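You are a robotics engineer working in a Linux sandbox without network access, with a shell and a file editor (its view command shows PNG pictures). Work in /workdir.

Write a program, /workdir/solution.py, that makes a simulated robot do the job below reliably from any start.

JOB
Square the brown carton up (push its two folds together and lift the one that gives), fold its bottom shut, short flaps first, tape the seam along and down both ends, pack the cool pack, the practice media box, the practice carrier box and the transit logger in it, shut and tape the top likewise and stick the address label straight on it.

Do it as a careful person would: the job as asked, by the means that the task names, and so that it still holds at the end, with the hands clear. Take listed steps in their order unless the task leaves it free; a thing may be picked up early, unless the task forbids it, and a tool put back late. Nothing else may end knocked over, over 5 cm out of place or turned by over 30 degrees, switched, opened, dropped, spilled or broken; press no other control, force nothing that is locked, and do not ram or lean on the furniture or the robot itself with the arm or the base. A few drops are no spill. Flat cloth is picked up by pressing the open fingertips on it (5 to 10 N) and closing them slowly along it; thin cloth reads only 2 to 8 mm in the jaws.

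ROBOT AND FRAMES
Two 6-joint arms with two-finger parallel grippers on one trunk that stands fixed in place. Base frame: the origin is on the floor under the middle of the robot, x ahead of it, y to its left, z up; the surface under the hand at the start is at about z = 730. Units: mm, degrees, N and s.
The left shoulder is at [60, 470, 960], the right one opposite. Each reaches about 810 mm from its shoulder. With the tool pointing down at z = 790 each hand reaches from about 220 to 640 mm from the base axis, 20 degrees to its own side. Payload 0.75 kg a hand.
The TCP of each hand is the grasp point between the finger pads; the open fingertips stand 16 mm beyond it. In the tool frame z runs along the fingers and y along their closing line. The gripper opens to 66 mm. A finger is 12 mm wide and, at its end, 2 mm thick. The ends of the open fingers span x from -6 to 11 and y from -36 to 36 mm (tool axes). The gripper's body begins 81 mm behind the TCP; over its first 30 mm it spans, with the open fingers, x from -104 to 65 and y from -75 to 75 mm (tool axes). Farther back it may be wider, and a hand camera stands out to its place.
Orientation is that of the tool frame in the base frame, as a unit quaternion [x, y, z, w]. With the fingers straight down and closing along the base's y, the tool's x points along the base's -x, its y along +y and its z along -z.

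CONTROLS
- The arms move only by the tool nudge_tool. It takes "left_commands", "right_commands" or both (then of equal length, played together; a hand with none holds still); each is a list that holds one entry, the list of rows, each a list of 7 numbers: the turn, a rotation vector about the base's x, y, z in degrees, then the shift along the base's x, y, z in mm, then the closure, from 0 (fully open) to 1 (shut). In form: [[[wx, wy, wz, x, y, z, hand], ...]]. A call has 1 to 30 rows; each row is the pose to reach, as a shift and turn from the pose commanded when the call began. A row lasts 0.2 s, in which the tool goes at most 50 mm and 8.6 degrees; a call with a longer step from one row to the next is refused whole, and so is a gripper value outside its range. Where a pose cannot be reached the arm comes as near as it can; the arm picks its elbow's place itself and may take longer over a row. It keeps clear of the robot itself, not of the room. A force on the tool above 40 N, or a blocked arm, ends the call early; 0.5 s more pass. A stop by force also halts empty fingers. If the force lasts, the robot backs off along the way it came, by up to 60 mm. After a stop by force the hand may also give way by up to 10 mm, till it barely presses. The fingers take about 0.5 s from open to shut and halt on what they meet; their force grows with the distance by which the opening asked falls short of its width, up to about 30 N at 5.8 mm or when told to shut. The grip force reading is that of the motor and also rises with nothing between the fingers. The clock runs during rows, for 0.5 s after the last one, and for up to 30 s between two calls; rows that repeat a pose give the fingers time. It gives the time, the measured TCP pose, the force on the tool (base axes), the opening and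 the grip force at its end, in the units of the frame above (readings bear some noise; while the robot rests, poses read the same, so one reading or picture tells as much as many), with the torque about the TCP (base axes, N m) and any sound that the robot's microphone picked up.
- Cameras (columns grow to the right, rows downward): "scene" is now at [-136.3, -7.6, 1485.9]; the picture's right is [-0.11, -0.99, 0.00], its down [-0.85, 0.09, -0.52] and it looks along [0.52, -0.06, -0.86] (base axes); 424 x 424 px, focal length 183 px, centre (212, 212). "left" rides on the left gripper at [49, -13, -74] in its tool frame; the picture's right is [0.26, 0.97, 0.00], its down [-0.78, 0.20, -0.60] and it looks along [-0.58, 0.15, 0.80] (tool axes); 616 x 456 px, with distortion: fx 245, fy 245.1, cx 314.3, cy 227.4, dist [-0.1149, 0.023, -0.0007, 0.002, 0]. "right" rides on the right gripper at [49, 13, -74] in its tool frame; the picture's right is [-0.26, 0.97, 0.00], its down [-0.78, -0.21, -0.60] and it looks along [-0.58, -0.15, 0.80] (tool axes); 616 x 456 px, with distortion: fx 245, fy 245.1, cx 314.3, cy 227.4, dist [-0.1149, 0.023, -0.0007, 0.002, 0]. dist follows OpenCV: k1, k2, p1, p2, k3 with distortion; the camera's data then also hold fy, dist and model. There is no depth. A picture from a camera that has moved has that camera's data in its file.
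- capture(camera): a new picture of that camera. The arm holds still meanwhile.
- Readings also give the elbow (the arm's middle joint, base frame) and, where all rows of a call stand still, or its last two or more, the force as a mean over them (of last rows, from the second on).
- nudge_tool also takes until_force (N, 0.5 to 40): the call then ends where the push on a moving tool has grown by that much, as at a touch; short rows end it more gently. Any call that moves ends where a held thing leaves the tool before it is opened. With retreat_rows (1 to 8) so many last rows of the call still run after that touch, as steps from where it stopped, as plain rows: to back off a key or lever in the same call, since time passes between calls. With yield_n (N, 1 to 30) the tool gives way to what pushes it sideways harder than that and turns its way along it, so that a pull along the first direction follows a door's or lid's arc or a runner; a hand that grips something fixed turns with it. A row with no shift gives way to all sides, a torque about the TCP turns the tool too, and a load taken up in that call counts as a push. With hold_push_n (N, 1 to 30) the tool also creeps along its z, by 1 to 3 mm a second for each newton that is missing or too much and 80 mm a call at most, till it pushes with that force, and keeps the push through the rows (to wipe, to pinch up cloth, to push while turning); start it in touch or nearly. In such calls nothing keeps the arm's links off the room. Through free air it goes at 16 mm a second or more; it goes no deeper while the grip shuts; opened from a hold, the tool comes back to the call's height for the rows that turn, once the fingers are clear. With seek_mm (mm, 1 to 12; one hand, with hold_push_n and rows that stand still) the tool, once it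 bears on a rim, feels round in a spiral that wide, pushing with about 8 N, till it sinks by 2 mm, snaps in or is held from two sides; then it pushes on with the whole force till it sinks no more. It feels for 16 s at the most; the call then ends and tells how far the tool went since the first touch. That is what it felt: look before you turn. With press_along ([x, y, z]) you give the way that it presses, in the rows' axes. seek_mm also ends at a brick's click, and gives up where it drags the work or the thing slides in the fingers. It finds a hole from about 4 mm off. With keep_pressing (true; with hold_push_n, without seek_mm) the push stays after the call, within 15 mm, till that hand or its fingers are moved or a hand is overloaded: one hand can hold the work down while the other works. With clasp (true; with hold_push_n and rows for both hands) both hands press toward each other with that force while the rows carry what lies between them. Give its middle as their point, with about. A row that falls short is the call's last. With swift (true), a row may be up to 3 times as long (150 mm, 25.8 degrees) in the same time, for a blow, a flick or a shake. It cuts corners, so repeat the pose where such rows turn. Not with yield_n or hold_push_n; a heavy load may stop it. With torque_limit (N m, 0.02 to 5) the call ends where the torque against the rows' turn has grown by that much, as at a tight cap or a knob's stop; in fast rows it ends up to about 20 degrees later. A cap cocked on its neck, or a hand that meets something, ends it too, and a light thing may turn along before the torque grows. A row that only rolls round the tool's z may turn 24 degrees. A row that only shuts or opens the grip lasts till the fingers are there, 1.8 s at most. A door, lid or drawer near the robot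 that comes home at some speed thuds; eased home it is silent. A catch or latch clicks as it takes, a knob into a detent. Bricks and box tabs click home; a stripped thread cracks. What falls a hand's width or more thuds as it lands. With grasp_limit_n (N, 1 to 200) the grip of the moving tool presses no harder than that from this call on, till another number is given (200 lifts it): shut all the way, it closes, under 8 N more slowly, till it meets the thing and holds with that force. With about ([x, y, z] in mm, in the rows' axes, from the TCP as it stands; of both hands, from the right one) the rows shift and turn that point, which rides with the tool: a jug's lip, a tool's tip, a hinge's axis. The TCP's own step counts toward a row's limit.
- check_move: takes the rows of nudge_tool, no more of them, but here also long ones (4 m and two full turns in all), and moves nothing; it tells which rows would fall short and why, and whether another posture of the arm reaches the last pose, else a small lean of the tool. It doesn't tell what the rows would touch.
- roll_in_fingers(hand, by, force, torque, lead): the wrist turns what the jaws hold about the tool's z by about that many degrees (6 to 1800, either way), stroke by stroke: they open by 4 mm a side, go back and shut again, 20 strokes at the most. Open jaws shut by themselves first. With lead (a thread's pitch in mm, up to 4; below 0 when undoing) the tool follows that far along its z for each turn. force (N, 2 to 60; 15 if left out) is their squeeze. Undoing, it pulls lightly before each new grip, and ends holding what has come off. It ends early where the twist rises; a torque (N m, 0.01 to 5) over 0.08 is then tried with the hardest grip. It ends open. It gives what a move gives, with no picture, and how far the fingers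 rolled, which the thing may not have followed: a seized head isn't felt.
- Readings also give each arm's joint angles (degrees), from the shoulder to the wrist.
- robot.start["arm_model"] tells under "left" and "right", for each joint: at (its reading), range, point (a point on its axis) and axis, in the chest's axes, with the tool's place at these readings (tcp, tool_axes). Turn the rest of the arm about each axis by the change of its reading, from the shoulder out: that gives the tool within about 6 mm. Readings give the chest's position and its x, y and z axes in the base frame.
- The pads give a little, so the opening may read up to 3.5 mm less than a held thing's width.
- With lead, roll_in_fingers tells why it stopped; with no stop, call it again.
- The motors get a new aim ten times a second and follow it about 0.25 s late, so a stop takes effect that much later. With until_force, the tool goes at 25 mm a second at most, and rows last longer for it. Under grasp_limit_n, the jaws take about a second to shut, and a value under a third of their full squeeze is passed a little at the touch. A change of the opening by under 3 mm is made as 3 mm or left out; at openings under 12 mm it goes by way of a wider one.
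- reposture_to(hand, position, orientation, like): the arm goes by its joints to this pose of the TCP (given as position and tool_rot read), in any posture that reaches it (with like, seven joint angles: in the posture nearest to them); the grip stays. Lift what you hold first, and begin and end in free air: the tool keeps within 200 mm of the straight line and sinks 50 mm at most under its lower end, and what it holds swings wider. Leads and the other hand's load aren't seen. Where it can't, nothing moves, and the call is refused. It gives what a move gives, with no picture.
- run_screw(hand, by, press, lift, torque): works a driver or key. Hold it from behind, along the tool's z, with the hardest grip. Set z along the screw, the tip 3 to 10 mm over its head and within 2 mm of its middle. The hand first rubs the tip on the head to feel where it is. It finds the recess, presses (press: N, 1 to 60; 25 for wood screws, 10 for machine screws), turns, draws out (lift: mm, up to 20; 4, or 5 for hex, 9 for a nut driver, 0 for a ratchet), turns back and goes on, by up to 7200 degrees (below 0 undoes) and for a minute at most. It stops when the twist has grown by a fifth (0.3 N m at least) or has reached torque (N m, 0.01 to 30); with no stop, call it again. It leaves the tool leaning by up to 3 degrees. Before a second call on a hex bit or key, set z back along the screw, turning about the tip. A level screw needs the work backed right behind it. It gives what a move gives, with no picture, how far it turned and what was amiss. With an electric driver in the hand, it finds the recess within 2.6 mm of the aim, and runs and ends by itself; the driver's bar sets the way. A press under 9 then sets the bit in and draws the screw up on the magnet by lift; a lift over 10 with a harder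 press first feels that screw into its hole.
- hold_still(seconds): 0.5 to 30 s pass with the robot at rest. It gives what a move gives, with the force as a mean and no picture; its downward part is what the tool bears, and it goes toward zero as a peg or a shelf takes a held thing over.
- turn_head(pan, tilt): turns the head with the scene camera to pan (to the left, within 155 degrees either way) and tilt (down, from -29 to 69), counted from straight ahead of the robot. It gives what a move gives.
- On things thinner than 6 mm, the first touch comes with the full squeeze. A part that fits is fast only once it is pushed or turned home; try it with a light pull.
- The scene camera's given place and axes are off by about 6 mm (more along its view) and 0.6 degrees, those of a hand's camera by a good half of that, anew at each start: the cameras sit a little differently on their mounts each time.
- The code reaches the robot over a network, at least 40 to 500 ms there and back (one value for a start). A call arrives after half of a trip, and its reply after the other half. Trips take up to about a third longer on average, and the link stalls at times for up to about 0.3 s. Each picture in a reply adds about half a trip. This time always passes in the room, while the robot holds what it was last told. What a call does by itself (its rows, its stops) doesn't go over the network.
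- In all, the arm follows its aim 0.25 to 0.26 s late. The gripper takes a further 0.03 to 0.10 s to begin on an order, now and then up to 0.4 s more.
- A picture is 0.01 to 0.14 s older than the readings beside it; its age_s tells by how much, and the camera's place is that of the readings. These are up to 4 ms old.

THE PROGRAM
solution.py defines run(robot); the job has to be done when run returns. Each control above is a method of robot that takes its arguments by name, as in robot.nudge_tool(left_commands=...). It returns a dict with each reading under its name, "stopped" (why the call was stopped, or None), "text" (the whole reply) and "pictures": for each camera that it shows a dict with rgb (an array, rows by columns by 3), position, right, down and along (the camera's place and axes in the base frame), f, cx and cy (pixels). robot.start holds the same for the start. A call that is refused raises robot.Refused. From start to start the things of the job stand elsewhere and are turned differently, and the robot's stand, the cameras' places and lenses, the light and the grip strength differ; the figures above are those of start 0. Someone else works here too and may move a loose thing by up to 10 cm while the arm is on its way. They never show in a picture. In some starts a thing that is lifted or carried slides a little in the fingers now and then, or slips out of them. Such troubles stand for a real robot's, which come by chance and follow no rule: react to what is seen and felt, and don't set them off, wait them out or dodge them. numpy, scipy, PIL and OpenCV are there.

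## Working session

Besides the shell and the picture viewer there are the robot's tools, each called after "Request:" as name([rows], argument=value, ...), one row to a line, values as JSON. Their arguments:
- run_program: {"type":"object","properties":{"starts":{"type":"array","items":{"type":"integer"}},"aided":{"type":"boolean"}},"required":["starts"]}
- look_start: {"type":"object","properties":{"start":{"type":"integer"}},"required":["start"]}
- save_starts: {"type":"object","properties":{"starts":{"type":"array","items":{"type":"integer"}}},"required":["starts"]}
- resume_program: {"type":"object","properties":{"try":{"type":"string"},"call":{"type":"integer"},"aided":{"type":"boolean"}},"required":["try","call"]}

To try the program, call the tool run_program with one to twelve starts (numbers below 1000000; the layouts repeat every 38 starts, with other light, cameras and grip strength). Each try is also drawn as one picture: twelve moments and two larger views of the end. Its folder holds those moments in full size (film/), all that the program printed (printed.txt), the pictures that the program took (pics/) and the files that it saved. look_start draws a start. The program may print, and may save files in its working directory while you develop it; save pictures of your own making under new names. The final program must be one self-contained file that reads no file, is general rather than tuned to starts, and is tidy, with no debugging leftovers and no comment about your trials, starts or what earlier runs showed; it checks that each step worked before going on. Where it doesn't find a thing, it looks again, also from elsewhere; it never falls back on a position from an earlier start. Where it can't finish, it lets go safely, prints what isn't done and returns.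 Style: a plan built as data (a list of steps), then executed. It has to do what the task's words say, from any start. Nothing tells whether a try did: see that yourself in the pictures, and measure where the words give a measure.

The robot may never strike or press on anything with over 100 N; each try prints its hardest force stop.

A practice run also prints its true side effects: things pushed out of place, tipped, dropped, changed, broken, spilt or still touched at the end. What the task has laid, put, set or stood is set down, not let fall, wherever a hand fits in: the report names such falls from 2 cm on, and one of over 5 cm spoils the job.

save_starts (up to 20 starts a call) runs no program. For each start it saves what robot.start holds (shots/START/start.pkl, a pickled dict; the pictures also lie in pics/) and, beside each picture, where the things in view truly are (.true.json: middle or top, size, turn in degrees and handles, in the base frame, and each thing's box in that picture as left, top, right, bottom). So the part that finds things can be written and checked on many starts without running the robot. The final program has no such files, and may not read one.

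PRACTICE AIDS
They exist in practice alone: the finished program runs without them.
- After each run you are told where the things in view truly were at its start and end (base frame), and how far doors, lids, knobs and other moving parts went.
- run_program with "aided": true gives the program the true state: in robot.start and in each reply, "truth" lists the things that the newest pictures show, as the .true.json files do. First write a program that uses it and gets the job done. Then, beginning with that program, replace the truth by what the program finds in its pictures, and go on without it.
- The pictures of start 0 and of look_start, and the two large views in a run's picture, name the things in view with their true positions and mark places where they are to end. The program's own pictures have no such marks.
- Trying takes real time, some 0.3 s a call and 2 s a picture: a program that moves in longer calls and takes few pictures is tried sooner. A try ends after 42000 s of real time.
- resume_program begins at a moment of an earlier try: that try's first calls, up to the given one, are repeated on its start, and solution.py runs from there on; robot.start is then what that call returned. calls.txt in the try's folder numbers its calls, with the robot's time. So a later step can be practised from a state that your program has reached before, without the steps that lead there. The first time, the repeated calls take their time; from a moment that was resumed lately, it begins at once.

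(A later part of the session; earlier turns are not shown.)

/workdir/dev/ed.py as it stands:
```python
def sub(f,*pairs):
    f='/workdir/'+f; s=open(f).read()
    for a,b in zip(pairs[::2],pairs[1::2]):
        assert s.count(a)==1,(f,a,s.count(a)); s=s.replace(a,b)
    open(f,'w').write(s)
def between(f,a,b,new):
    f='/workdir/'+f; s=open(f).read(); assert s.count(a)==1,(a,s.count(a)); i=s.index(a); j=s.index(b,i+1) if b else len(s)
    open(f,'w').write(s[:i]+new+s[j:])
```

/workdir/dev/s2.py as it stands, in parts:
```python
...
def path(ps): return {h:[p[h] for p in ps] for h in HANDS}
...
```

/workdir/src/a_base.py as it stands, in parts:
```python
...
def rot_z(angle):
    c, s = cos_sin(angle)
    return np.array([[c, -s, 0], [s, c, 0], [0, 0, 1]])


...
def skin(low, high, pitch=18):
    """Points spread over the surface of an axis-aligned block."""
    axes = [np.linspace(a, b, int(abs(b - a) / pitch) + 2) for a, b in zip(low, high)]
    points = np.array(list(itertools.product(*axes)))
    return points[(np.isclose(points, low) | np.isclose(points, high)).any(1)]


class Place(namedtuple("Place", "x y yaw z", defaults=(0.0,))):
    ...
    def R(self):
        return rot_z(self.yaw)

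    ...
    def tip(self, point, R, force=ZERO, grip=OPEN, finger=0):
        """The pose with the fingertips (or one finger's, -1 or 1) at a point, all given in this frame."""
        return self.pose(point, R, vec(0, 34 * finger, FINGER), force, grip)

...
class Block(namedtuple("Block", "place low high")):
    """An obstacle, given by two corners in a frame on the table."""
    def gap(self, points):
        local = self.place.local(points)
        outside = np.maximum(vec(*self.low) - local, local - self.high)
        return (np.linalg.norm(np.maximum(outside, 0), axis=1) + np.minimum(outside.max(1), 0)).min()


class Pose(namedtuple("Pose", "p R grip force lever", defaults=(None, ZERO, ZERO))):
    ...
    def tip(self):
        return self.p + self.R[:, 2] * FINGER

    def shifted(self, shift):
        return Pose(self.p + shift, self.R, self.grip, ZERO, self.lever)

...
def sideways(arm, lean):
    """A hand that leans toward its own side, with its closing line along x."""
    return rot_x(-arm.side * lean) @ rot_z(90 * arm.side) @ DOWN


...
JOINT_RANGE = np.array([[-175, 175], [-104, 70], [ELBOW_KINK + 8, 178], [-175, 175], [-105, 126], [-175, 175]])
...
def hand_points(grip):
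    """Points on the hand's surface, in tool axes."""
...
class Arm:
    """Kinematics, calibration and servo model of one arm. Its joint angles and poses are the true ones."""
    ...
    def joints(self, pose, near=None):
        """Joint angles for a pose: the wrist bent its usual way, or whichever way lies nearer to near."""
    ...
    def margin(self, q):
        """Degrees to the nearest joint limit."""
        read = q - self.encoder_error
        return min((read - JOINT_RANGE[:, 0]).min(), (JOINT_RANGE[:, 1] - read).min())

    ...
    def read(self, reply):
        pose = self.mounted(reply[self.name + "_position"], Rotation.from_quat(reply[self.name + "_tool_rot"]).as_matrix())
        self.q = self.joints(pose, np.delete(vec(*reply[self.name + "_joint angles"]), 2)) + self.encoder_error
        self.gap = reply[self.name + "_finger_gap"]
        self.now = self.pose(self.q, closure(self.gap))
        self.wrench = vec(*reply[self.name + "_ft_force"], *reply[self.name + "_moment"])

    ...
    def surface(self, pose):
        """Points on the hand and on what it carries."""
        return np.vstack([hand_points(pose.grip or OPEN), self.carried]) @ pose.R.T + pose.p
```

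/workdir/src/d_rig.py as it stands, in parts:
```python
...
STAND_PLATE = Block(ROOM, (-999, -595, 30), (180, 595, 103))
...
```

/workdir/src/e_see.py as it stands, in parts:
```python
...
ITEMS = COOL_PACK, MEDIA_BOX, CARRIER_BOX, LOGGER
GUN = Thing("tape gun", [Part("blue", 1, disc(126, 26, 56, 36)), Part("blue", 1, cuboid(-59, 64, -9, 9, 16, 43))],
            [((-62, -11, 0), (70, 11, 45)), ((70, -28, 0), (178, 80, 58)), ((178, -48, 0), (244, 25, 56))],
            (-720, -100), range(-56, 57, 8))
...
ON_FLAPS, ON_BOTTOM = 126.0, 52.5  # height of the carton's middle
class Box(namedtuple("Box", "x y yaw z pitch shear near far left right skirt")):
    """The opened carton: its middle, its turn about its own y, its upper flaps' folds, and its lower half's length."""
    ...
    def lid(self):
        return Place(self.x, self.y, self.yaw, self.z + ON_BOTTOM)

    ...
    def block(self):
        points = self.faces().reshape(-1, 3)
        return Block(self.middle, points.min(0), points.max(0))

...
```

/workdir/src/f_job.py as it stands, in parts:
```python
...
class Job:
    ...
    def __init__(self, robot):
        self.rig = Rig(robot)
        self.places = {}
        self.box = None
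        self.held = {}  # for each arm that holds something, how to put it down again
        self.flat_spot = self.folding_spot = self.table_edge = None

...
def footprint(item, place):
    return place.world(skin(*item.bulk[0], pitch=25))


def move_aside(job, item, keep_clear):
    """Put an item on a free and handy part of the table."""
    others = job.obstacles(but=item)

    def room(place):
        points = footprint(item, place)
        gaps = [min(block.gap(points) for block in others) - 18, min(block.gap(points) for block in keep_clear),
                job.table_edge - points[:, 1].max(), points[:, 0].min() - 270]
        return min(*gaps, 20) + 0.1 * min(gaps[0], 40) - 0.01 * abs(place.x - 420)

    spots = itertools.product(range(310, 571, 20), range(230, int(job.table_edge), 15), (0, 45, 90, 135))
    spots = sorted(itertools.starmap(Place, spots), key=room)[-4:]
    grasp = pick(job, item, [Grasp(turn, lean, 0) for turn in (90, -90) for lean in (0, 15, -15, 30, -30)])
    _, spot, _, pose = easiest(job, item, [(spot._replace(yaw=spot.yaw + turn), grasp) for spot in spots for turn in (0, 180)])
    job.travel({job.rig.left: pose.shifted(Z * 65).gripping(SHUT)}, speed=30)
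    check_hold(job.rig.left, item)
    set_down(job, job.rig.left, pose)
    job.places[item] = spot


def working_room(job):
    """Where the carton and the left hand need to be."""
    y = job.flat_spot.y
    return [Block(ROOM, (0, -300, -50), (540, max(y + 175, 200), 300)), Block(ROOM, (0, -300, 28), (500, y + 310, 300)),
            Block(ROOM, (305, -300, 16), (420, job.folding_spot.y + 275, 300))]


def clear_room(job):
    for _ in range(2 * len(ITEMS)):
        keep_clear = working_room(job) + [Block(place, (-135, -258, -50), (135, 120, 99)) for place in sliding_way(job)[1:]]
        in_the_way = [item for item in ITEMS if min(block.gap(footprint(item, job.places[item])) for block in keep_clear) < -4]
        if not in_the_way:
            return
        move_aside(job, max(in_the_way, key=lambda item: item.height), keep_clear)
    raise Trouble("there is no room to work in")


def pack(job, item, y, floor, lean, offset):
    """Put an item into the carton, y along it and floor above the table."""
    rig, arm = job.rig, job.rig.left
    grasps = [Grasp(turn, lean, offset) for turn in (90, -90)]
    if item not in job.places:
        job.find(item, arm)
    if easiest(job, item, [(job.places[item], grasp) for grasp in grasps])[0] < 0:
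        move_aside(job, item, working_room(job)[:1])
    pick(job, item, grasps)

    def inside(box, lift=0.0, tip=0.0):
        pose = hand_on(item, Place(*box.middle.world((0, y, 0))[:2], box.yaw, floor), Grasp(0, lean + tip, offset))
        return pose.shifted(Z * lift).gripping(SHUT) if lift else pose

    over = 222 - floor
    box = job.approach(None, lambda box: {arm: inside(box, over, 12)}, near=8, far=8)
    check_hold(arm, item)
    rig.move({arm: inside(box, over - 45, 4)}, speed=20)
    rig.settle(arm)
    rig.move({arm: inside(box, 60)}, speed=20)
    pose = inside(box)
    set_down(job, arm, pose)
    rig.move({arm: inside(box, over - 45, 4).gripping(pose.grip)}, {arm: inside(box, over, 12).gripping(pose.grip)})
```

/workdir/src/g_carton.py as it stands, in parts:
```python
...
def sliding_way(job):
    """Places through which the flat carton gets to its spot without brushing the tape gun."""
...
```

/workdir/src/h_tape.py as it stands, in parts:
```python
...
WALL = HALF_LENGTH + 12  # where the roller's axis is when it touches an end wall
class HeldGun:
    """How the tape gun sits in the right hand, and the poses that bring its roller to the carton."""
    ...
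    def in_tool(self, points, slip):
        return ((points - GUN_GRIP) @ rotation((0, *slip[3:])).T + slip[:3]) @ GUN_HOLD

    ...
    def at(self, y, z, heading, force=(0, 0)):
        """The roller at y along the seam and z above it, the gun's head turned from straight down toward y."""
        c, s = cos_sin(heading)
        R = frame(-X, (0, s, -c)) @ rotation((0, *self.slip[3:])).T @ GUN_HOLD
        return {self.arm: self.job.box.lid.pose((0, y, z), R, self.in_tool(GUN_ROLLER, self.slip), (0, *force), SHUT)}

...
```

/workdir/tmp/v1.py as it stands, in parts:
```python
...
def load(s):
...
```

```bash
cd /workdir && cat src/g_carton.py dev/addon.py
```

```text
# ---------------------------------------------------------------- opening the flat carton

def sliding_way(job):
    """Places through which the flat carton gets to its spot without brushing the tape gun."""
    start = job.places[FLAT]
    gun = job.places[GUN].world(np.vstack([disc(124, 27, 5, 53)[0], skin((-62, 0, 5), (70, 11, 5))]))
    way = [start]
    for share in np.linspace(0, 1, 7)[1:]:
        place = start.toward(job.flat_spot, share)
        while FLAT.blocks(place)[0].gap(gun) < 8:
            place = place._replace(y=place.y + 3)
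        way.append(place)
    return way


def slide_flat(job):
    rig = job.rig

    def hands(place, start, z, press=0.0):
        station = {}
        for arm, along in zip(rig.arms, (78, -130)):
            spot = (np.clip(0.5 * (390 - start.world((0, along, 0))[0]), -35, 50), along, z)
            x, y, _ = max((end.world(spot) - arm.shoulder for end in (start, job.flat_spot)), key=norm)
            R = rot_z(bearing(y, x) - start.yaw / 2) @ rot_y(-np.clip((np.hypot(x, y) - 535) / 3.5, 6, 28)) @ DOWN
            station[arm] = place.tip(spot, R, -Z * press)
        return station

    for _ in range(4):
        clear_room(job)
        start = job.approach(FLAT, lambda place: hands(place, place, 85))
        if start.distance(job.flat_spot) < 16:
            return
        way = sliding_way(job)
        rig.move(hands(start, start, 28), speed=20)
        rig.move(hands(start, start, 9, 5), speed=6)
        rig.move(*(hands(place, start, 9, 5) for place in way), speed=9, turn=2.5)
        rig.move(hands(way[-1], start, 85), speed=15)
        job.places[FLAT] = way[-1]
        job.find(FLAT, *rig.arms)
    raise Trouble("the flat carton does not follow the fingers")


def buckle(job):
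    """Push the folds together and lift the right one. Gives the carton's place and where the folds' fingers stood."""
    rig, (left, right) = job.rig, job.rig.arms

    def hands(flat, left_tip, right_tip, left_force=ZERO, right_force=ZERO):
        return {left: flat.tip(left_tip, sideways(left, 18), left_force), right: flat.tip(right_tip, sideways(right, 0), right_force)}

    def tips():
        return [flat.local(arm.now.tip) * (0, 1, 1) for arm in rig.arms]

    flat = job.approach(FLAT, lambda flat: hands(flat, (0, 128, 85), (0, -279, 85)))
    if flat.distance(job.flat_spot) > 25:
        raise Trouble("the flat carton is off its spot")
    rig.move(hands(flat, (0, 128, 18), (0, -279, 18)), speed=20)
    rig.settle(left, right)
    rig.move(hands(flat, (0, 128, 0), (0, -279, -1), (0, 0, -8), (0, 0, -6)), speed=5)
    pin, heel = tips()
    if max(pin[2], heel[2]) > 7:
        raise Trouble("a finger came down on the carton")
    rig.move(hands(flat, pin, (0, pin[1] - 387, heel[2]), (0, -4, -12), (0, 8, -7)), speed=5)
    heel = tips()[1]
    rig.move(hands(flat, pin, heel, (0, -10, -12), (0, 17, -6)), speed=5)
    start, heel = tips()
    rig.move(*(hands(flat, pin, heel + (0, lift ** 2 / 500, lift), (0, -10, -12), (0, push, 1))
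               for lift, push in ((25, 17), (45, 17), (70, 15))), speed=3.5)
    end, lifted = tips()
    if (start - heel - end + lifted)[1] < 13:
        rig.move(hands(flat, pin, heel + Z * 4, (0, 0, -5)), hands(flat, pin + (0, 5, 15), heel + (0, -12, 15)), speed=8)
        raise Trouble("neither fold gave")
    return flat, pin, heel


def square_up(job):
    """Open the carton, and bend it as far past square as it goes, for it springs back."""
    rig, (left, right) = job.rig, job.rig.arms
    slide_flat(job)
    flat, pin, heel = buckle(job)

    def fold(angle):
        c, s = cos_sin(angle)
        return heel + (0, 150 * (1 - c), 150 * s - 0.1 * min(angle, 84))

    def one_finger(point, twist=90, force=ZERO):
        return {right: flat.tip(point, rot_z(twist - 90) @ rot_x(21) @ DOWN, force, finger=-1)}

    rig.move({left: flat.tip(pin, sideways(left, 28), (0, -1, -5)), right: flat.tip(fold(38), sideways(right, 0), (0, 2, 0))}, speed=8)
    rig.move(*({right: flat.tip(fold(angle), sideways(right, 0), (0, 1, 0))} for angle in (45, 55, 65, 75, 84)), speed=12)
    rig.settle(right)
    del job.places[FLAT]
    job.box = Box(*flat.world((-20, pin[1] - 121, 0))[:2], flat.yaw, HALF_WIDTH, -90, 0, 0, 0, 0, 0, ON_FLAPS)
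    corner = fold(84) - X * 34
    rig.move(*(one_finger(corner + Y * 12 * (1 - cos_sin(twist)[0]), twist) for twist in (0, 22, 45, 67, 90)), turn=5)
    rig.settle(right)
    rig.move(one_finger(corner + (0, 12, -8), force=(0, 0, -4)), speed=3)
    rig.move(*({left: flat.tip(pin + step, sideways(left, 28))} for step in ((0, 12, 8), (0, 70, 80), (0, 180, 200))), speed=20)
    shift = flat.local(right.now.tip - right.now.R[:, 1] * 34) - fold(85)
    rig.move(*(one_finger(fold(angle) + shift, force=(0, 1, -np.clip((138 - angle) / 6, 0, 5)))
               for angle in np.linspace(85, 138, 8)), speed=8)
    rig.move(*(one_finger(fold(angle) + shift + step) for angle, step in ((125, Z * 8), (95, (0, -15, 25)), (90, (0, -80, 40)))),
             speed=12)
    if abs(job.see_box(shear=6).shear) > 12:
        raise Trouble("the carton sprang back out of square")


# ---------------------------------------------------------------- carrying the carton between the hands

def clasp(arm, middle, turn, tilt, gap=0.0, force=0.0, spot=ZERO, roll=0.0, spin=0.0, grip=OPEN):
    """Fingertips against an end wall of the carton, which is turned by turn about its middle."""
    R = turn @ rot_y(roll) @ sideways(arm, 90 - tilt) @ rot_z(spin)
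    inward = -arm.side * turn[:, 1]
    edge = np.clip(29 * R[:, 0] @ inward, -5, 5)
    return middle.pose(turn @ spot - inward * (HALF_LENGTH + gap), R, vec(edge, 0, FINGER), inward * force, grip)


def raised(place, by):
    return place._replace(z=place.z + by)


def stand_up(job):
    """Turn the lying carton so that its bottom flaps point up."""
    rig, (left, right) = job.rig, job.rig.arms

    def hands(middle, angle, gap=0.0, force=7.0):
        shared = dict(middle=middle, turn=rot_y(angle), gap=gap, force=0 if gap else force, spot=Z * 20)
        return {left: clasp(left, tilt=16, roll=-45, **shared),
                right: clasp(right, tilt=16 * (1 - angle / 45), roll=45, spin=180, **shared)}

    start = job.approach(None, lambda box: hands(raised(box.middle, 80), 0, 60), shear=4).middle
    end = job.folding_spot._replace(z=ON_FLAPS)
    rig.move(hands(start, 0, 25))
    rig.settle(left, right)
    rig.move(hands(start, 0), speed=6)
    rig.move(hands(raised(start, 30), 0), speed=10)
    rig.move(*(hands(raised(end, 50), angle) for angle in range(0, 91, 15)), hands(raised(end, 12), 90), speed=14, turn=5)
    rig.move(hands(raised(end, -3), 90), speed=4)
    rig.move(hands(end, 90, 25), hands(raised(end, 120), 90, 90), speed=15)
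    job.box = job.box._replace(**end._asdict(), pitch=0)
    job.see_box(shear=4)


def slide_box(job, spot, within):
    """Slide the standing carton to a spot."""
    rig = job.rig

    def hands(middle, gap=0.0):
        return {arm: clasp(arm, middle, rot_z(job.box.shear), tilt, gap, 0 if gap else 6, Z * 33, spin=180)
                for arm, tilt in zip(rig.arms, (16, 26))}

    for _ in range(3):
        if job.box.middle.distance(spot) < within:
            return
        start = job.approach(None, lambda box: hands(raised(box.middle, 70), 55)).middle
        end = spot._replace(z=start.z)
        rig.move(hands(start, 22), speed=25)
        rig.settle(*rig.arms)
        rig.move(hands(start), speed=6)
        rig.move(hands(raised(start, 3)), hands(raised(end, 3)), speed=8, turn=2)
        rig.move(hands(end), speed=5)
        rig.move(hands(end, 25), hands(raised(end, 70), 55), speed=15)
        job.box = job.box._replace(**end._asdict())
        job.see_box()
    if job.box.middle.distance(spot) > 2 * within:
        raise Trouble("the carton does not slide to its spot")


def turn_over(job):
    """Set the carton on its taped bottom: the left hand turns it, the shut right one is the pivot."""
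    rig, (left, right) = job.rig, job.rig.arms

    def hands(middle, angle, gap=0.0):
        force, turn = 0 if gap else 7, rot_y(-angle) @ rot_z(job.box.shear)
        pivot = turn @ (0, -HALF_LENGTH, -19) + Y * HALF_LENGTH
        return {left: clasp(left, middle, turn, 14 * cos_sin(angle)[0], gap, force, Z * -19),
                right: clasp(right, middle, np.eye(3), 14, gap, force, pivot, spin=180, grip=SHUT)}

    start = job.approach(None, lambda box: hands(raised(box.middle, 100), 0, 70)).middle
    end = job.folding_spot._replace(z=ON_BOTTOM)
    high = end._replace(z=180)
    rig.move(hands(start, 0, 25), speed=25)
    rig.settle(left, right)
    rig.move(hands(start, 0), speed=6)
    rig.move(hands(raised(start, 40), 0), hands(high, 0), speed=10, turn=2)
    rig.move(*(hands(high, angle) for angle in range(15, 181, 15)), turn=5)
    rig.move(hands(raised(end, 15), 180), speed=10)
    rig.move(hands(raised(end, -2), 180), speed=4)
    rig.move(hands(raised(end, 4), 180, 25), hands(raised(end, 160), 180, 70), speed=15)
    job.box = Box(*end, 0, -job.box.shear, 0, 0, 0, 0, ON_BOTTOM)
    job.see_box()


# ---------------------------------------------------------------- the flaps

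def spread_flaps(job):
    """Bend the long flaps outward, to let the hand in."""
    rig = job.rig

    def hands(box, angle, back=0.0, up=0.0):
        c, s = cos_sin(angle)
        station = {}
        for arm in rig.arms:
            mirror = vec(-arm.side, 1, 1)
            outward = vec(c, 0, -s) * mirror
            point = vec(75 + 55 * s, 0, 55 * c + up) * mirror - outward * (back + 4)
            R = rot_y(arm.side * (12 - angle / 10)) @ sideways(arm, 40)
            station[arm] = box.rim.tip(point, R, ZERO if back else outward * 3, SHUT)
        return station

    box = job.approach(None, lambda box: hands(box, 0, 16, 70))
    rig.move(hands(box, 0, 16), speed=25)
    rig.settle(*rig.arms)
    rig.move(*(hands(box, angle) for angle in (0, 15, 30, 45)), speed=8)
    rig.move(hands(box, 5, 10), hands(box, 0, 12, 70), speed=15)
    job.park(*rig.arms)
    box = job.see_box(near=8, far=8)
    if max(box.near, box.far) > -5:
        raise Trouble("the long flaps do not stay apart")


def fold_short_flaps(job):
    rig = job.rig

    def hands(box, angle, out=0.0, up=0.0):
        radius = np.interp(angle, (30, 60, 90, 120), (55, 52, 42, 36)) + up
        lean = np.interp(angle, (0, 30, 60, 90, 120), (78, 55, 30, 22, 18))
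        c, s = cos_sin(angle)
        off = out + 3 + 5 * abs(cos_sin(angle + lean)[0])
        return {arm: box.rim.tip((0, arm.side * (110 - radius * s + off * c), radius * c + off * s - 3.75), sideways(arm, lean))
                for arm in rig.arms}

    box = job.approach(None, lambda box: hands(box, 0, 60, 20), shear=3, near=8, far=8)
    if box.middle.distance(job.folding_spot) > 50:
        raise Trouble("the carton is off its spot")
    rig.move(hands(box, 0, 22))
    rig.settle(*rig.arms)
    rig.move(*(hands(box, angle) for angle in range(0, 91, 10)), speed=8, turn=4)
    rig.move(hands(box, 108), speed=4)
    folded = max(box.rim.local(arm.now.tip)[2] for arm in rig.arms) < 8
    rig.move(hands(box, 90), hands(box, 60), hands(box, 45, 20), hands(box, 40, 50, 80), speed=15)
    if not folded:
        raise Trouble("the short flaps do not go down")


def fold_long_flaps(job):
    """Both hands hold the short flaps down while the right one rolls the far flap over them; the left one does the rest."""
    rig, (left, right) = job.rig, job.rig.arms

    def near_hand(box, point, lean=22, force=ZERO):
        return {left: box.rim.tip(point, rot_z(-14) @ sideways(left, lean), force)}

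    def far_hand(box, point, roll=0, force=ZERO):
        return {right: box.rim.tip(point, rot_y(-min(1.1 * roll, 22)) @ sideways(right, 52) @ rot_z(-roll), force, finger=-1)}

    def astride(box, y, z):
        near, far = (55 * cos_sin(min(fold, 0))[1] for fold in (box.near, box.far))
        return {**near_hand(box, (near - 74, y, z + 5), 55), **far_hand(box, (34 - far, -y, z))}

    box = job.approach(None, lambda box: astride(box, 120, 110), near=8, far=8)
    rig.move(astride(box, 84, 50), speed=20)
    rig.move({**near_hand(box, (-74, 84, 26), 55), **far_hand(box, (25, -86, 22))}, speed=8)
    rig.settle(left, right, tries=2)
    rig.move({**near_hand(box, (-74, 84, -8), 55, (0, 0, -10)), **far_hand(box, (25, -86, -8), 0, (0, 0, -11))}, speed=8)
    rig.move(*(far_hand(box, (25, -86, -8), roll, (-roll / 30, 0, -11)) for roll in (20, 40, 57)), turn=4)
    rig.move(near_hand(box, (-70, 80, 62), 40), near_hand(box, (-66, 35, 60)), speed=15)
    rig.settle(left)
    rig.move(near_hand(box, (-26, 35, 58), force=(3, 0, 0)), near_hand(box, (2, 35, 45), force=(4, 0, -2)), speed=8)
    shifted = job.see_box(near=15, far=15)
    lag = -shifted.rim.local(left.now.tip)[0]
    rig.move(near_hand(shifted, (lag, 35, 29), force=(2, 0, -4)), speed=6)
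    rig.move(near_hand(shifted, (0, 35, 29), force=(0, 0, -4)), speed=6)
    rig.move(*(far_hand(box, (18, -86, -8), roll, (0, 0, -1)) for roll in (40, 18)), turn=4)
    rig.move(far_hand(box, (18, -92, 16), 18), speed=6)
    rig.move(far_hand(box, (14, -150, 50), 18), far_hand(box, (14, -200, 110), 18), speed=12)
    job.box = job.box._replace(near=55, far=55)
    box = job.see_box()
    rig.move(near_hand(box, (0, box.rim.local(left.now.tip)[1], 2), force=(0, 0, -9)), speed=6)
    flat = box.rim.local(left.now.tip)[2] < 12
    rig.move(near_hand(box, (0, 35, 65)), near_hand(box, (0, 120, 120)), speed=12)
    job.box = job.box._replace(near=47, far=47)
    if not flat:
        raise Trouble("the long flaps do not go down")


def fold_shut(job):
    slide_box(job, job.folding_spot, 30)
    fold_short_flaps(job)
    job.box = job.box._replace(left=50, right=50, shear=np.clip(job.box.shear, -2.4, 2.4))
    fold_long_flaps(job)


# ======== DEV ADD-ON
import pickle,time,sys,base64,zlib
np.set_printoptions(precision=1,suppress=True,linewidth=220,legacy='1.21')
def I(v): return '['+' '.join('%d'%round(x) for x in np.ravel(v))+']'
def log(*a):
    with open('log.txt','a') as f: print(*a,file=f)
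def caller():
    f=sys._getframe(2)
    while f.f_code.co_name in('travel','approach','park','<lambda>','wrapped','move','settle','find','see_box','<dictcomp>','<listcomp>'): f=f.f_back
    return f.f_code.co_name,f.f_lineno
def true_box(T):
    th=[180-t['now'] if 'back' in n else t['now'] for n,t in T.items() if n.endswith('wall')]; th=th[0] if th else 90
    c,s=cos_sin(th); M={'front':vec(0,75*c,-75*s-1.75),'back':vec(0,-75*c,75*s+1.75),'left':vec(0,110+1.75*s,1.75*c),'right':vec(0,-110-1.75*s,-1.75*c)}; A=[];B=[]
    for n,t in T.items():
        w=n.split()
        if n=='brown carton': A.append(M['front']); B.append(t['centre'])
        elif w[-1]=='wall': A.append(M[w[2]]); B.append(t['centre'])
        elif w[-1]=='flap': A.append(M[w[2]]+X*(1 if w[3]=='top' else -1)*(50.75 if w[2] in('front','back') else 47)); B.append(t['pivot'])
    if len(A)<3: return '?'
    A=np.array(A);B=SPY.mine(np.array(B,float)); R=Rotation.align_vectors(B-B.mean(0),A-A.mean(0))[0].as_matrix(); O=B.mean(0)-R@A.mean(0)-Z*TABLE
    fl=' '.join(''.join(w[0] for w in n.split()[2:4])+'%d'%t['now'] for n,t in sorted(T.items(),key=lambda a:a[0].split()[::-1]) if 'flap' in n and abs(t['now'])>2.5)
    yaw=bearing(-R[0,1],R[1,1]); u=rot_z(-yaw)@R[:,0]
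    return f"T{I((*O[:2],yaw,O[2]))} p{bearing(-u[2],u[0]):.0f} r{R[2,1]*57.3:.0f} s{th-90:.0f} {fl}"
def true_place(thing,T,raw=False):
    n={GUN:'blue tape gun',FLAT:'brown carton'}.get(thing,thing.name); t=T.get(n)
    if not t: return None
    p=vec(*(t['handles'][0] if thing is GUN else t['centre'])); yaw=t['yaw']+90*(thing in(LABEL,FLAT))
    return p if raw else vec(*SPY.mine(p)[:2],yaw+SPY.yaw,p[2]-TABLE,t['tilt'])
class Spy:
    def __init__(s,robot): s.r=robot; s.start=robot.start; s.Refused=robot.Refused; s.n=0; s.T={}; s.all={}; s.yaw=0; s.shift=ZERO; s.clock=0
    def mine(s,p): return p@rot_z(s.yaw).T+s.shift
    def __getattr__(s,name):
        def call(**k):
            s.n+=1; o=getattr(s.r,name)(**k)
            if name=='capture': s.T.update({t['name']:t for t in o.get('truth',[])}); s.all.update(s.T)
            else: s.T={}; s.clock=o.get('clock',0)
            if o.get('stopped'): log('  STOP',s.n,o['stopped'][:130])
            for l in o['text'].splitlines():
                if 'short' in l: log('  SHORT',s.n,l[:10],l[50:170])
            return o
        return call
def note(rig,kind):
    fn,line=caller(); job=JOB; F=job.box.rim if job.box and not job.box.pitch and fn not in('pick','take_gun') else job.places.get(FLAT,ROOM) if fn in('buckle','slide_flat','square_up') else ROOM
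    heard=rig.heard[HEARD[0]:] if len(rig.heard)>=HEARD[0] else rig.heard; HEARD[0]=len(rig.heard); n=SPY.n; extra=''
    if fn in WATCH and kind=='m':
        SPY.capture(camera='scene'); extra=true_box(SPY.T)
        for a,h in job.held.items():
            t=true_place(h[0],SPY.T); extra+=' held'+I(t) if t is not None else ''
    if GUNS and job.held.get(rig.right,[0])[0] is GUN and job.box: extra='roller'+I(GUNS[-1].roller())+' '+extra
    log(n,'%.0f'%SPY.clock,kind,f'{fn}:{line}',*[a.name[0]+I(F.local(a.now.tip))+'e'+I((a.now.tip-a.goal.tip)@F.R)+('g%.0f'%a.gap if a.gap<64 else '') for a in rig.arms],heard.strip(),extra)
def wrap(cls,name,after):
    f=getattr(cls,name)
    def wrapped(s,*a,**k):
        r=f(s,*a,**k); after(s,r,*a); return r
    setattr(cls,name,wrapped)
HEARD=[0]; GUNS=[]; JOB=SPY=None
wrap(Rig,'move',lambda s,r,*a:note(s,'m')); wrap(Rig,'travel',lambda s,r,*a:note(s,'t')); wrap(Rig,'settle',lambda s,r,*a:note(s,'s'))
wrap(Job,'find',lambda s,r,t,*a:log('  find',t.name,I(r[:3]),*['T'+I(p) for p in [true_place(t,SPY.T)] if p is not None]))
wrap(Box,'fitted',lambda s,r,*a:log('  box',I(r[0][:4]),'s%.0f'%r[0].shear,I(r[0][6:10]),'%.2f'%r[1],true_box(SPY.T)))
wrap(HeldGun,'__init__',lambda s,r,*a:GUNS.append(s))
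def gun_truth(s,r,*a):
    t=SPY.T.get('blue tape gun'); out=''
    if t:
        o,c=(GUN_HOLD@s.arm.now.R.T@(SPY.mine(vec(*p))-s.arm.now.p) for p in (t['handles'][0],t['centre'])); w=np.degrees(np.cross(unit((93,17.5,0)),unit(c-o))); out='T'+I((*(o+rotation(w)@vec(46,0,0)),*w[1:]))
    log('  gun',s.slip,I(GUN_HOLD@s.in_tool(GUN_ROLLER,s.slip)-GUN_ROLLER+GUN_GRIP),out)
wrap(HeldGun,'measure',gun_truth)
def keep(rig,views,*a):
    with open('views.pkl','ab') as f:
        for k,v in enumerate(views): pickle.dump((SPY.n-len(views)+1+k,v.camera.name,v.camera.white,v.p,v.R,v.K,v.dist,v.camera.arm and tuple(v.camera.arm.now),dict(SPY.T),SPY.yaw,SPY.shift,JOB.box and tuple(JOB.box),caller()),f)
wrap(Rig,'look',keep)
THINGS={t.name:t for t in (*ITEMS,GUN,LABEL,FLAT)}
def flat(o):
    if isinstance(o,Thing): return ('thing',o.name)
    if isinstance(o,Arm): return ('arm',o.name)
    if isinstance(o,dict): return ('dict',[(flat(k),flat(v)) for k,v in o.items()])
    if isinstance(o,(tuple,list,set)): return (type(o).__name__,[flat(x) for x in o])
    return ('raw',o)
def grow(o):
    k,v=o
    if k=='raw': return v
    if k=='thing': return THINGS[v]
    if k=='arm': return getattr(JOB.rig,v)
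    if k=='dict': return {grow(a):grow(b) for a,b in v}
    v=[grow(x) for x in v]; return {'tuple':tuple,'list':list,'set':set}[k](v) if k in('tuple','list','set') else globals()[k](*v)
def holders(): return [JOB,*JOB.rig.arms,*JOB.rig.cameras.values()]
def run(robot):
    global JOB,SPY
    SPY=Spy(robot); JOB=job=Job(SPY); t0=time.time(); first=0
    if STATE:
        name,SPY.n,SPY.yaw,SPY.shift,state=pickle.loads(zlib.decompress(base64.b64decode(STATE))); first=[s.name for s in PLAN].index(FIRST or name)
        for h,d in zip(holders(),state): vars(h).update(grow(d))
    for i,step in list(enumerate(PLAN+[Step('end',None)]))[first:]:
        if i>first:
            job.rig.read(SPY.hold_still(seconds=.5))
            pickle.dump((step.name,SPY.n,SPY.yaw,SPY.shift,[flat({k:v for k,v in vars(h).items() if k!='rig'}) for h in holders()]),open(f'ck{i}.pkl','wb'))
        log('==',i,step.name,'call',SPY.n,'clock %.0f'%SPY.clock,time.strftime('%T'))
        if i>LAST or not step.action: break
        def action(*a):
            try: return step.action(*a)
            except Trouble as t: log('!!',t); raise
        if not perform(job,step._replace(action=action,tries=min(step.tries,TRIES))): print('GAVE UP at',i); break
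        if i==0 and SPY.all:
            P=[(true_place(t,SPY.all,1),p) for t,p in job.places.items()]; A=np.array([a[:2] for a,p in P if a is not None]); B=np.array([p[:2] for a,p in P if a is not None]); a,b=A-A.mean(0),B-B.mean(0)
            SPY.yaw=bearing((a[:,0]*b[:,1]-a[:,1]*b[:,0]).sum(),(a*b).sum()); SPY.shift=vec(*B.mean(0),0)-rot_z(SPY.yaw)@vec(*A.mean(0),0)
            log('frame',SPY.yaw,SPY.shift,*[t.name[-11:]+I(p[:3])+I(p[:2]-true_place(t,SPY.all)[:2]) for t,p in job.places.items() if true_place(t,SPY.all) is not None])
```

```bash
cd /workdir && cat dev/dry.py dev/ed.py src/mk.py dev/fake.py; ls runs | tail -5; df -h /workdir
```

```text
import glob,sys,inspect,json,collections
for f in sorted(glob.glob('/workdir/src/[a-z]_*.py')): exec(compile(open(f).read().replace('lifted)[1] < 13','lifted)[1] < -13'),f,'exec'))
np.set_printoptions(precision=1,suppress=True,linewidth=200)
def layout(s):
    T={}
    for f in sorted(glob.glob(f'/workdir/shots/{s}/pics/*.true.json')):
        for t in json.load(open(f))['things']: T.setdefault(t['name'],t)
    P=lambda n,d=0:Place(*T[n]['centre'][:2],T[n]['yaw']+d); g=T.get('blue tape gun',dict(handles=[[395,-366]],yaw=5)); t=T['brown carton inside']
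    out={i:P(i.name) for i in ITEMS}; out[GUN]=Place(*g['handles'][0][:2],g['yaw']); out[LABEL]=P('address label',90)
    out[FLAT]=Place(*Place(*t['top'][:2],t['yaw']+90).world((45,0,0))[:2],t['yaw']+90); return out
class Dry(Rig):
    def __init__(s):
        s.left,s.right=s.arms=Arm('left'),Arm('right'); s.heard='rip '*30+'snap'
        for a in s.arms:
            a.q=a.joints(camera_at(a,*np.array(LOOKOUTS[a.name][0]),Y*a.side)); a.now=a.pose(a.q,0); a.start_afresh(0); a.aim=a.q; a.gap=66
    def play(s,track,**k):
        st=[f for f in inspect.stack(0)[1:] if '/src/' in f.filename and f.filename[13]>'e' and f.function not in('travel','approach','park','<lambda>')][0]; line=f'{st.function}:{st.lineno}'
        CLOCK[0]+=len(track)*.2+.9
        for row in track:
            pts={a:a.surface(a.pose(a.q,a.now.grip)) for a in s.arms}
            for a,(aim,(q,pose)) in row.items():
                def note(k,v,lim):
                    if v<lim: e=W[line,a.name[0],k]; e[START]=min(e.get(START,999),round(v))
                note('margin',min(a.margin(q),a.margin(aim)),3); note('step',-abs(q-a.q).max(),-16); note('q5',q[4],10)
                a.q=q; a.now=a.pose(q,pose.grip); P=pts[a]=a.surface(a.now); n=len(hand_points(0)); body=P[60:n]
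                note('plate',STAND_PLATE.gap(P[:n]),24); note('table',TABLE_TOP.gap(body),10); note('leaflet',LEAFLET_ZONE.gap(P),0)
                for t,p in JOB.places.items():
                    if t is not FLAT and not (pose.grip==1 and st.function in('pick','take_gun') and not len(a.carried)): note(t.name.split()[-2],min(b.gap(P) for b in t.blocks(p)),3)
                if JOB.box and st.function not in('stand_up','turn_over','slide_box','square_up','fold_short_flaps','fold_long_flaps') or JOB.box and 'travel' in [f.function for f in inspect.stack(0)[1:3]]:
                    F=JOB.box.faces(); g=np.linspace(0,1,14)[:,None,None]; E=np.concatenate([(F[:,0]*(1-g)+F[:,1]*g)*(1-h)+(F[:,3]*(1-g)+F[:,2]*g)*h for h in np.linspace(0,1,7)]).reshape(-1,3)
                    from scipy.spatial import cKDTree
                    note('box',cKDTree(JOB.box.middle.world(E)).query(P if 'travel' in [f.function for f in inspect.stack(0)[1:3]] else body)[0].min(),7)
            note('hands',np.linalg.norm(pts[s.left][::3,None]-pts[s.right][:n:3],axis=2).min(),28)
cmd=Arm.command
Arm.command=lambda s,q,pose:(cmd(s,q,pose)[0],(q,pose))
Job.find=lambda s,t,*a:s.places[t]
def see(s,**k):
    if inspect.stack(0)[1].function=='spread_flaps': s.box=s.box._replace(near=-15,far=-15)
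    return s.box
Job.see_box=see
HeldGun.measure=check_hold=lambda *a:None
Rig=lambda robot:Dry()
W=collections.defaultdict(dict)
try: exec(open('/workdir/dev/dry_more.py').read())
except FileNotFoundError: pass
for START in eval(sys.argv[1]):
    JOB=job=Job(None); job.places=layout(START); CLOCK=[0]; choose_spots(job)
    try:
        for step in eval('PLAN['+(sys.argv[2] if len(sys.argv)>2 else '1:')+']'): step.action(job,*step.arguments)
    except Trouble as t: print(START,step.name,t)
    print(START,round(CLOCK[0]),end='; ')
print()
for k,v in W.items(): print(*k,' '.join('%d:%d'%e for e in sorted(v.items(),key=lambda e:e[1])[:4]),'n%d'%len(v))
def sub(f,*pairs):
    f='/workdir/'+f; s=open(f).read()
    for a,b in zip(pairs[::2],pairs[1::2]):
        assert s.count(a)==1,(f,a,s.count(a)); s=s.replace(a,b)
    open(f,'w').write(s)
def between(f,a,b,new):
    f='/workdir/'+f; s=open(f).read(); assert s.count(a)==1,(a,s.count(a)); i=s.index(a); j=s.index(b,i+1) if b else len(s)
    open(f,'w').write(s[:i]+new+s[j:])
"""mk.py final | mk.py dev [LAST=n] [TRIES=n] [WATCH=a,b] [CK=runs/NNN_startS/ckI.pkl] [FIRST=name] [EXTRA=file]"""
import sys,glob,base64,zlib,pickle
s=''.join(open(f).read() for f in sorted(glob.glob('/workdir/src/[a-z]_*.py')))
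if sys.argv[1]=='dev':
    o=dict(a.split('=') for a in sys.argv[2:]); st=None
    if 'CK' in o: raw=open(o['CK'],'rb').read(); st=base64.b64encode(zlib.compress(raw)); print('resume',pickle.loads(raw)[:2])
    s+=open('/workdir/dev/addon.py').read()+f"LAST={o.get('LAST',99)}; TRIES={o.get('TRIES',9)}; WATCH={o.get('WATCH','').split(',')}; FIRST={o.get('FIRST')!r}; STATE={st!r}\n"
    if 'EXTRA' in o: s+=open(o['EXTRA']).read()
compile(s,'s','exec'); open('/workdir/solution.py','w').write(s)
class Fake:
    class Refused(Exception): pass
    def __init__(s,ql=(35,5,95,0,81,35),qr=(62,31,44,0,105,62)):
        s.q={'left':V(*ql),'right':V(*qr)}; s.aim={h:fk(h,s.q[h]) for h in HANDS}; s.g={h:0 for h in HANDS}; s.start=s.obs(); s.n=0; s.t=0
    def obs(s):
        o=dict(clock=0,stopped=None,text='',truth=[],pictures=dict(scene=0,left=0,right=0))
        for h in HANDS:
            p,R=fk(h,s.q[h]); o.update({h+'_position':p,h+'_tool_rot':Rot.from_matrix(R).as_quat(),h+'_ft_force':(0,0,0),h+'_moment':(0,0,0),h+'_finger_gap':66*(1-s.g[h]),h+'_grip_force':0,h+'_joint angles':np.insert(s.q[h],2,0)})
        return o
    def capture(s,camera): return s.obs()
    def nudge_tool(s,**kw):
        import inspect
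        line=[f'{f.function}:{f.lineno}' for f in inspect.stack()[1:5] if f.function not in('go','settle','glide','<module>')][0]
        for h in HANDS:
            if h+'_commands' not in kw: continue
            p0,R0=s.aim[h]; m=99; d=0; s5=99
            for r in kw[h+'_commands'][0]:
                s.aim[h]=p0+V(*r[3:6]),vr(r[:3])@R0; q=ik(h,*s.aim[h],s.q[h]); d=max(d,abs(q-s.q[h]).max()); s.q[h]=q; s.g[h]=r[6]; s5=min(s5,abs(q[4]))
                if margin(q)<m: m=margin(q); qm=q
            if m<8 or d>20 or s5<12 or VERB: print('  WARN' if m<8 or d>20 or s5<12 else '      ',line,h,'margin %.0f step %.0f q5 %.0f'%(m,d,s5),qm.round().astype(int),'->',q.round().astype(int))
        return s.obs()
VERB=False
081_start3
082_start0
082_start14
082_start5
082_start7
Filesystem      Size  Used Avail Use% Mounted on
/dev/vda        252G  1.9G   80G   3% /
```

```bash
cd /workdir && cat > tmp/p.py <<'E'
import sys; sys.path.insert(0,'dev')
from ed import *
between('src/f_job.py','def clear_room(job):','def pack(','''def clear_room(job):
    keep_clear = working_room(job) + [Block(place, (-135, -258, -50), (135, 120, 99)) for place in sliding_way(job)[1:]]
    for item in sorted(ITEMS, key=lambda item: -item.height):
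        depth = -min(block.gap(footprint(item, job.places[item])) for block in keep_clear)
        if depth > (25 if item in job.moved_aside else 4):
            move_aside(job, item, keep_clear)


''')
sub('src/f_job.py','''        self.flat_spot = self''','''        self.moved_aside = set()
        self.flat_spot = self''','''    job.places[item] = spot
''','''    job.places[item] = spot
    job.moved_aside.add(item)
''')
E
python3 tmp/p.py; python3 dev/dry.py "[3,6,8]"; sed -n 116,120p src/h_tape.py
```

```text
3 698; 6 737; 8 734; 
turn_over:183 r tape 3:2 6:2 8:2 n3
spread_flaps:215 l box 3:7 6:7 8:7 n3
spread_flaps:215 r box 3:7 6:7 8:7 n3
set_down:160 l box 3:4 6:4 8:4 n3
set_down:163 l box 3:4 6:4 8:4 n3
slide_box:163 r tape 3:2 6:2 8:2 n3
tape_seam:118 r plate 3:4 6:4 8:4 n3
tape_seam:118 r margin 3:2 6:2 8:2 n3
tape_seam:119 r plate 3:6 6:6 8:6 n3
stand_up:134 l media 6:-1 n1
stand_up:136 l media 6:0 n1
turn_over:185 r tape 6:2 8:2 n2
pick:133 l media 6:1 n1
pick:135 l media 6:1 n1
pick:135 l transit 6:2 n1
slide_box:162 r tape 6:2 8:2 n2
    rig.settle(right)
    rig.move(gun.at(WALL, -2, -55, (-5, 0)), speed=3)
    rig.move(gun.at(WALL, -55, -55, (-5, -1)), speed=4)
    rig.move(*(gun.at(WALL + out, -55, heading, (-7, 0)) for heading, out in ((-41, 0), (-34, 1), (-27, 4))), speed=3, turn=2)
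    rig.move(gun.at(WALL + 14, -50, -38), gun.at(WALL + 14, 45, -38), gun.at(0, 70, -10), gun.at(-190, 60, 5), speed=14, turn=3)
```

```bash
cd /workdir && cat > tmp/t1.py <<'E'
import glob
for f in sorted(glob.glob('/workdir/src/[a-z]_*.py')): exec(compile(open(f).read(),f,'exec'))
np.set_printoptions(precision=0,suppress=True,linewidth=200)
class J: pass
job=J(); job.rig=J(); job.rig.right=a=Arm('right'); l=Arm('left'); gun=HeldGun(job)
for z in (ON_FLAPS,ON_BOTTOM):
  for spot in [(355,-100,14),(380,-100,14),(380,-120,14),(380,-140,14),(365,-120,10),(365,-140,10),(355,-140,6),(395,-140,18)]:
    job.box=Box(*spot,z,0,0,90,90,90,90,z); out=[]
    for w in [(-WALL,-55,3),(-WALL,26,3),(0,12,-8),(108,12,-32),(WALL+12,18,-46),(WALL+12,0,-55),(WALL,-55,-55),(WALL,-55,-27)]:
        p=gun.at(*w)[a]; q=a.joints(p); r=np.minimum(q-JOINT_RANGE[:,0],JOINT_RANGE[:,1]-q)
        out.append('%3d/j%d q5=%3d p%3d'%(r.min(),r.argmin()+1,q[4],STAND_PLATE.gap(a.surface(p))))
    print(z,spot,'|'.join(out))
E
python3 tmp/t1.py; python3 - <<'E'
import json,glob
for s in range(20):
    T={}
    for f in sorted(glob.glob(f'/workdir/shots/{s}/pics/*.true.json')):
        for t in json.load(open(f))['things']: T.setdefault(t['name'],t)
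    g=T.get('blue tape gun')
    if g:
        import numpy as np
        x,y,_=g['handles'][0]; a=np.radians(g['yaw']); print(s,round(x+124*np.cos(a)-27*np.sin(a)),round(y+124*np.sin(a)+27*np.cos(a)),end='; ')
E
```

```text
126.0 (355, -100, 14)  31/j3 q5= 51 p133| 40/j3 q5= 38 p204| 62/j3 q5= 60 p182| 36/j2 q5= 71 p169| 18/j2 q5= 74 p163|  5/j3 q5= 76 p132|  9/j2 q5= 75 p 77| 32/j2 q5= 71 p105
126.0 (380, -100, 14)  34/j3 q5= 49 p148| 43/j3 q5= 35 p215| 63/j3 q5= 56 p189| 36/j2 q5= 68 p172| 17/j2 q5= 72 p164|  1/j3 q5= 73 p134|  8/j2 q5= 73 p 81| 32/j2 q5= 68 p109
126.0 (380, -120, 14)  30/j4 q5= 47 p148| 40/j3 q5= 32 p215| 59/j3 q5= 55 p189| 40/j2 q5= 68 p172| 23/j2 q5= 72 p164| 15/j2 q5= 73 p134| 15/j2 q5= 73 p 81| 35/j2 q5= 68 p109
126.0 (380, -140, 14)  24/j4 q5= 45 p148| 38/j3 q5= 29 p215| 56/j3 q5= 54 p189| 44/j2 q5= 68 p172| 29/j2 q5= 71 p164| 21/j2 q5= 73 p134| 20/j2 q5= 73 p 81| 39/j2 q5= 68 p109
126.0 (365, -120, 10)  29/j3 q5= 52 p132| 38/j3 q5= 41 p204| 61/j3 q5= 62 p184| 37/j2 q5= 73 p170| 18/j2 q5= 76 p164|  5/j3 q5= 77 p134|  9/j2 q5= 76 p 81| 32/j2 q5= 73 p107
126.0 (365, -140, 10)  27/j3 q5= 50 p132| 36/j3 q5= 37 p204| 57/j3 q5= 61 p184| 41/j2 q5= 72 p170| 24/j2 q5= 75 p164| 16/j2 q5= 77 p134| 15/j2 q5= 76 p 81| 36/j2 q5= 72 p107
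126.0 (355, -140, 6)  25/j3 q5= 57 p121| 35/j3 q5= 47 p196| 58/j5 q5= 67 p181| 38/j2 q5= 76 p170| 19/j2 q5= 79 p164|  8/j2 q5= 80 p136| 10/j2 q5= 80 p 82| 33/j2 q5= 76 p107
126.0 (395, -140, 18)  10/j4 q5= 43 p168| 20/j4 q5= 24 p229| 55/j3 q5= 47 p196| 46/j2 q5= 63 p173| 33/j2 q5= 67 p165| 26/j2 q5= 69 p133| 23/j2 q5= 69 p 80| 41/j2 q5= 64 p111
52.5 (355, -100, 14)  27/j3 q5= 66 p 84| 32/j3 q5= 49 p139| 56/j3 q5= 64 p112| 31/j2 q5= 71 p 95| 14/j2 q5= 74 p 89|  3/j2 q5= 75 p 59|  2/j2 q5= 75 p  4| 25/j2 q5= 72 p 31
52.5 (380, -100, 14)  27/j4 q5= 64 p107| 35/j3 q5= 47 p154| 57/j3 q5= 61 p123| 31/j2 q5= 69 p100| 14/j2 q5= 72 p 92|  2/j2 q5= 73 p 62|  1/j2 q5= 73 p 21| 25/j2 q5= 69 p 43
52.5 (380, -120, 14)  23/j4 q5= 64 p107| 31/j4 q5= 45 p154| 53/j3 q5= 60 p123| 34/j2 q5= 69 p100| 19/j2 q5= 72 p 92| 10/j2 q5= 73 p 62|  7/j2 q5= 73 p 21| 28/j2 q5= 70 p 43
52.5 (380, -140, 14)  18/j4 q5= 64 p107| 25/j4 q5= 44 p154| 49/j3 q5= 60 p123| 38/j2 q5= 69 p100| 24/j2 q5= 72 p 92| 15/j2 q5= 73 p 62| 12/j2 q5= 73 p 21| 31/j2 q5= 70 p 43
52.5 (365, -120, 10)  26/j3 q5= 68 p 82| 30/j3 q5= 51 p138| 55/j3 q5= 66 p115| 31/j2 q5= 73 p 98| 14/j2 q5= 76 p 91|  3/j2 q5= 77 p 63|  2/j2 q5= 77 p 18| 25/j2 q5= 73 p 39
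52.5 (365, -140, 10)  23/j3 q5= 68 p 82| 27/j3 q5= 49 p138| 51/j3 q5= 65 p115| 35/j2 q5= 73 p 98| 20/j2 q5= 76 p 91| 10/j2 q5= 77 p 63|  8/j2 q5= 77 p 18| 29/j2 q5= 73 p 39
52.5 (355, -140, 6)  21/j3 q5= 71 p 64| 26/j3 q5= 55 p128| 52/j3 q5= 70 p110| 32/j2 q5= 76 p 98| 15/j2 q5= 79 p 91|  4/j2 q5= 80 p 64|  3/j2 q5= 80 p 20| 26/j2 q5= 77 p 38
52.5 (395, -140, 18)   6/j4 q5= 61 p116| 10/j4 q5= 41 p173| 49/j3 q5= 55 p133| 40/j2 q5= 65 p103| 27/j2 q5= 68 p 93| 19/j2 q5= 70 p 61| 15/j2 q5= 70 p 22| 33/j2 q5= 67 p 48
1 451 -309; 2 477 -434; 3 472 -376; 4 485 -424; 5 470 -323; 6 468 -352; 7 491 -365; 8 467 -326; 9 497 -345; 10 480 -359; 11 472 -326; 13 422 -326; 14 465 -402; 15 472 -376; 16 422 -426; 17 520 -411; 18 484 -313; 19 451 -354; 
```

```bash
cd /workdir && sed -i 's/^TAPING_SPOT = .*/TAPING_SPOT = Place(384, -118, 12)/' src/h_tape.py && python3 dev/dry.py "[1,3,13]"
```

```text
1 736; 3 705; 13 746; 
tape_seam:108 l margin 1:-8 3:-8 13:-8 n3
tape_seam:109 l margin 1:-8 3:-8 13:-8 n3
tape_seam:110 l margin 1:-11 3:-11 13:-11 n3
tape_seam:121 l margin 1:-10 3:-10 13:-10 n3
tape_seam:123 l margin 1:-6 3:-6 13:-6 n3
turn_over:183 r tape 1:2 3:2 13:2 n3
turn_over:185 r tape 1:2 3:2 13:2 n3
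spread_flaps:215 l box 1:7 3:7 13:7 n3
spread_flaps:215 r box 1:7 3:7 13:7 n3
pick:133 l media 1:1 13:1 n2
pick:135 l media 1:1 13:1 n2
set_down:160 l box 1:4 3:4 13:4 n3
set_down:163 l box 1:4 3:4 13:4 n3
slide_box:162 r tape 1:2 3:2 13:2 n3
slide_box:163 r tape 1:2 3:2 13:2 n3
tape_seam:108 l step 1:-22 3:-22 13:-22 n3
stand_up:140 r tape 13:3 n1
```

```bash
cd /workdir && cat > tmp/t1.py <<'E'
import glob
from scipy.spatial import cKDTree
for f in sorted(glob.glob('/workdir/src/[a-z]_*.py')): exec(compile(open(f).read(),f,'exec'))
np.set_printoptions(precision=0,suppress=True,linewidth=200)
class J: pass
job=J(); job.rig=J(); job.rig.right=a=Arm('right'); l=Arm('left'); gun=HeldGun(job)
HP=hand_points(1); G=gun.in_tool(np.vstack([skin(*b) for b in GUN.bulk]),gun.slip)
for z in (ON_FLAPS,ON_BOTTOM):
  res=[]
  for spot in itertools.product((345,355,365,375,385,395),(-85,-100,-115,-130),(6,10,14,18,22)):
    job.box=Box(*spot,z,0,0,90,90,90,90,z); m=99;pl=99;P=[]
    for w in [(-WALL,-55,3),(-WALL,26,3),(60,12,-15),(108,12,-32),(WALL+12,18,-46),(WALL+12,0,-55),(WALL,-55,-55),(WALL,-55,-27)]:
        p=gun.at(*w)[a]; q=a.joints(p); m=min(m,a.margin(q)); pl=min(pl,STAND_PLATE.gap(HP@p.R.T+p.p)); P.append(np.vstack([HP,G])@p.R.T+p.p)
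    T=cKDTree(np.vstack(P)); best=None
    for az,lean,y in itertools.product((-35,-42,-48,-54,-60),(56,62,68),(80,95)):
        p=job.box.lid.tip((60,y,0),rot_z(az)@sideways(l,lean)); q=l.joints(p); q2=l.joints(p.shifted(Z*50))
        lm=min(l.margin(q),l.margin(q2)); cl=T.query(HP@p.R.T+p.p)[0].min(); s=min(lm-3,q[4]-14,(cl-28)/2)
        if best is None or s>best[0]: best=(s,az,lean,y,lm,q[4],cl)
    res.append((min(m-3,(pl-26)/2,best[0]),*spot,m,pl,*best[1:]))
  res.sort(reverse=True); print(np.array(res[:8]))
E
python3 tmp/t1.py
```

```text
[[  -0.  395.  -85.   22.   15.   78.  -60.   68.   95.   17.   89.   27.]
 [  -0.  395. -100.   22.   11.   78.  -60.   68.   95.   15.   88.   27.]
 [  -0.  395. -115.   22.    7.   78.  -60.   68.   95.   13.   88.   27.]
 [  -0.  385.  -85.   22.   16.   78.  -60.   68.   95.   19.   88.   27.]
 [  -0.  385. -100.   22.   13.   78.  -60.   68.   95.   17.   87.   27.]
 [  -0.  385. -115.   22.    9.   78.  -60.   68.   95.   15.   87.   27.]
 [  -0.  385. -130.   22.    4.   78.  -60.   68.   95.   12.   87.   27.]
 [  -0.  375.  -85.   22.   17.   77.  -60.   68.   95.   21.   86.   27.]]
[[  -1.  385. -130.   10.    5.   37.  -42.   68.   95.    4.   80.   27.]
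 [  -1.  375. -130.   10.    5.   28.  -42.   68.   95.    7.   78.   27.]
 [  -1.  395. -115.   14.    6.   36.  -42.   68.   95.   10.   76.   27.]
 [  -1.  395. -130.   14.   10.   36.  -42.   68.   95.    8.   75.   27.]
 [  -1.  385. -115.   14.    6.   27.  -42.   68.   95.   12.   74.   27.]
 [  -1.  385. -130.   14.   10.   27.  -42.   68.   95.   10.   74.   27.]
 [  -1.  395. -130.   10.    4.   38.  -42.   68.   95.    2.   81.   27.]
 [  -2.  385. -100.   14.    1.   27.  -54.   68.   95.    3.   89.   27.]]
```

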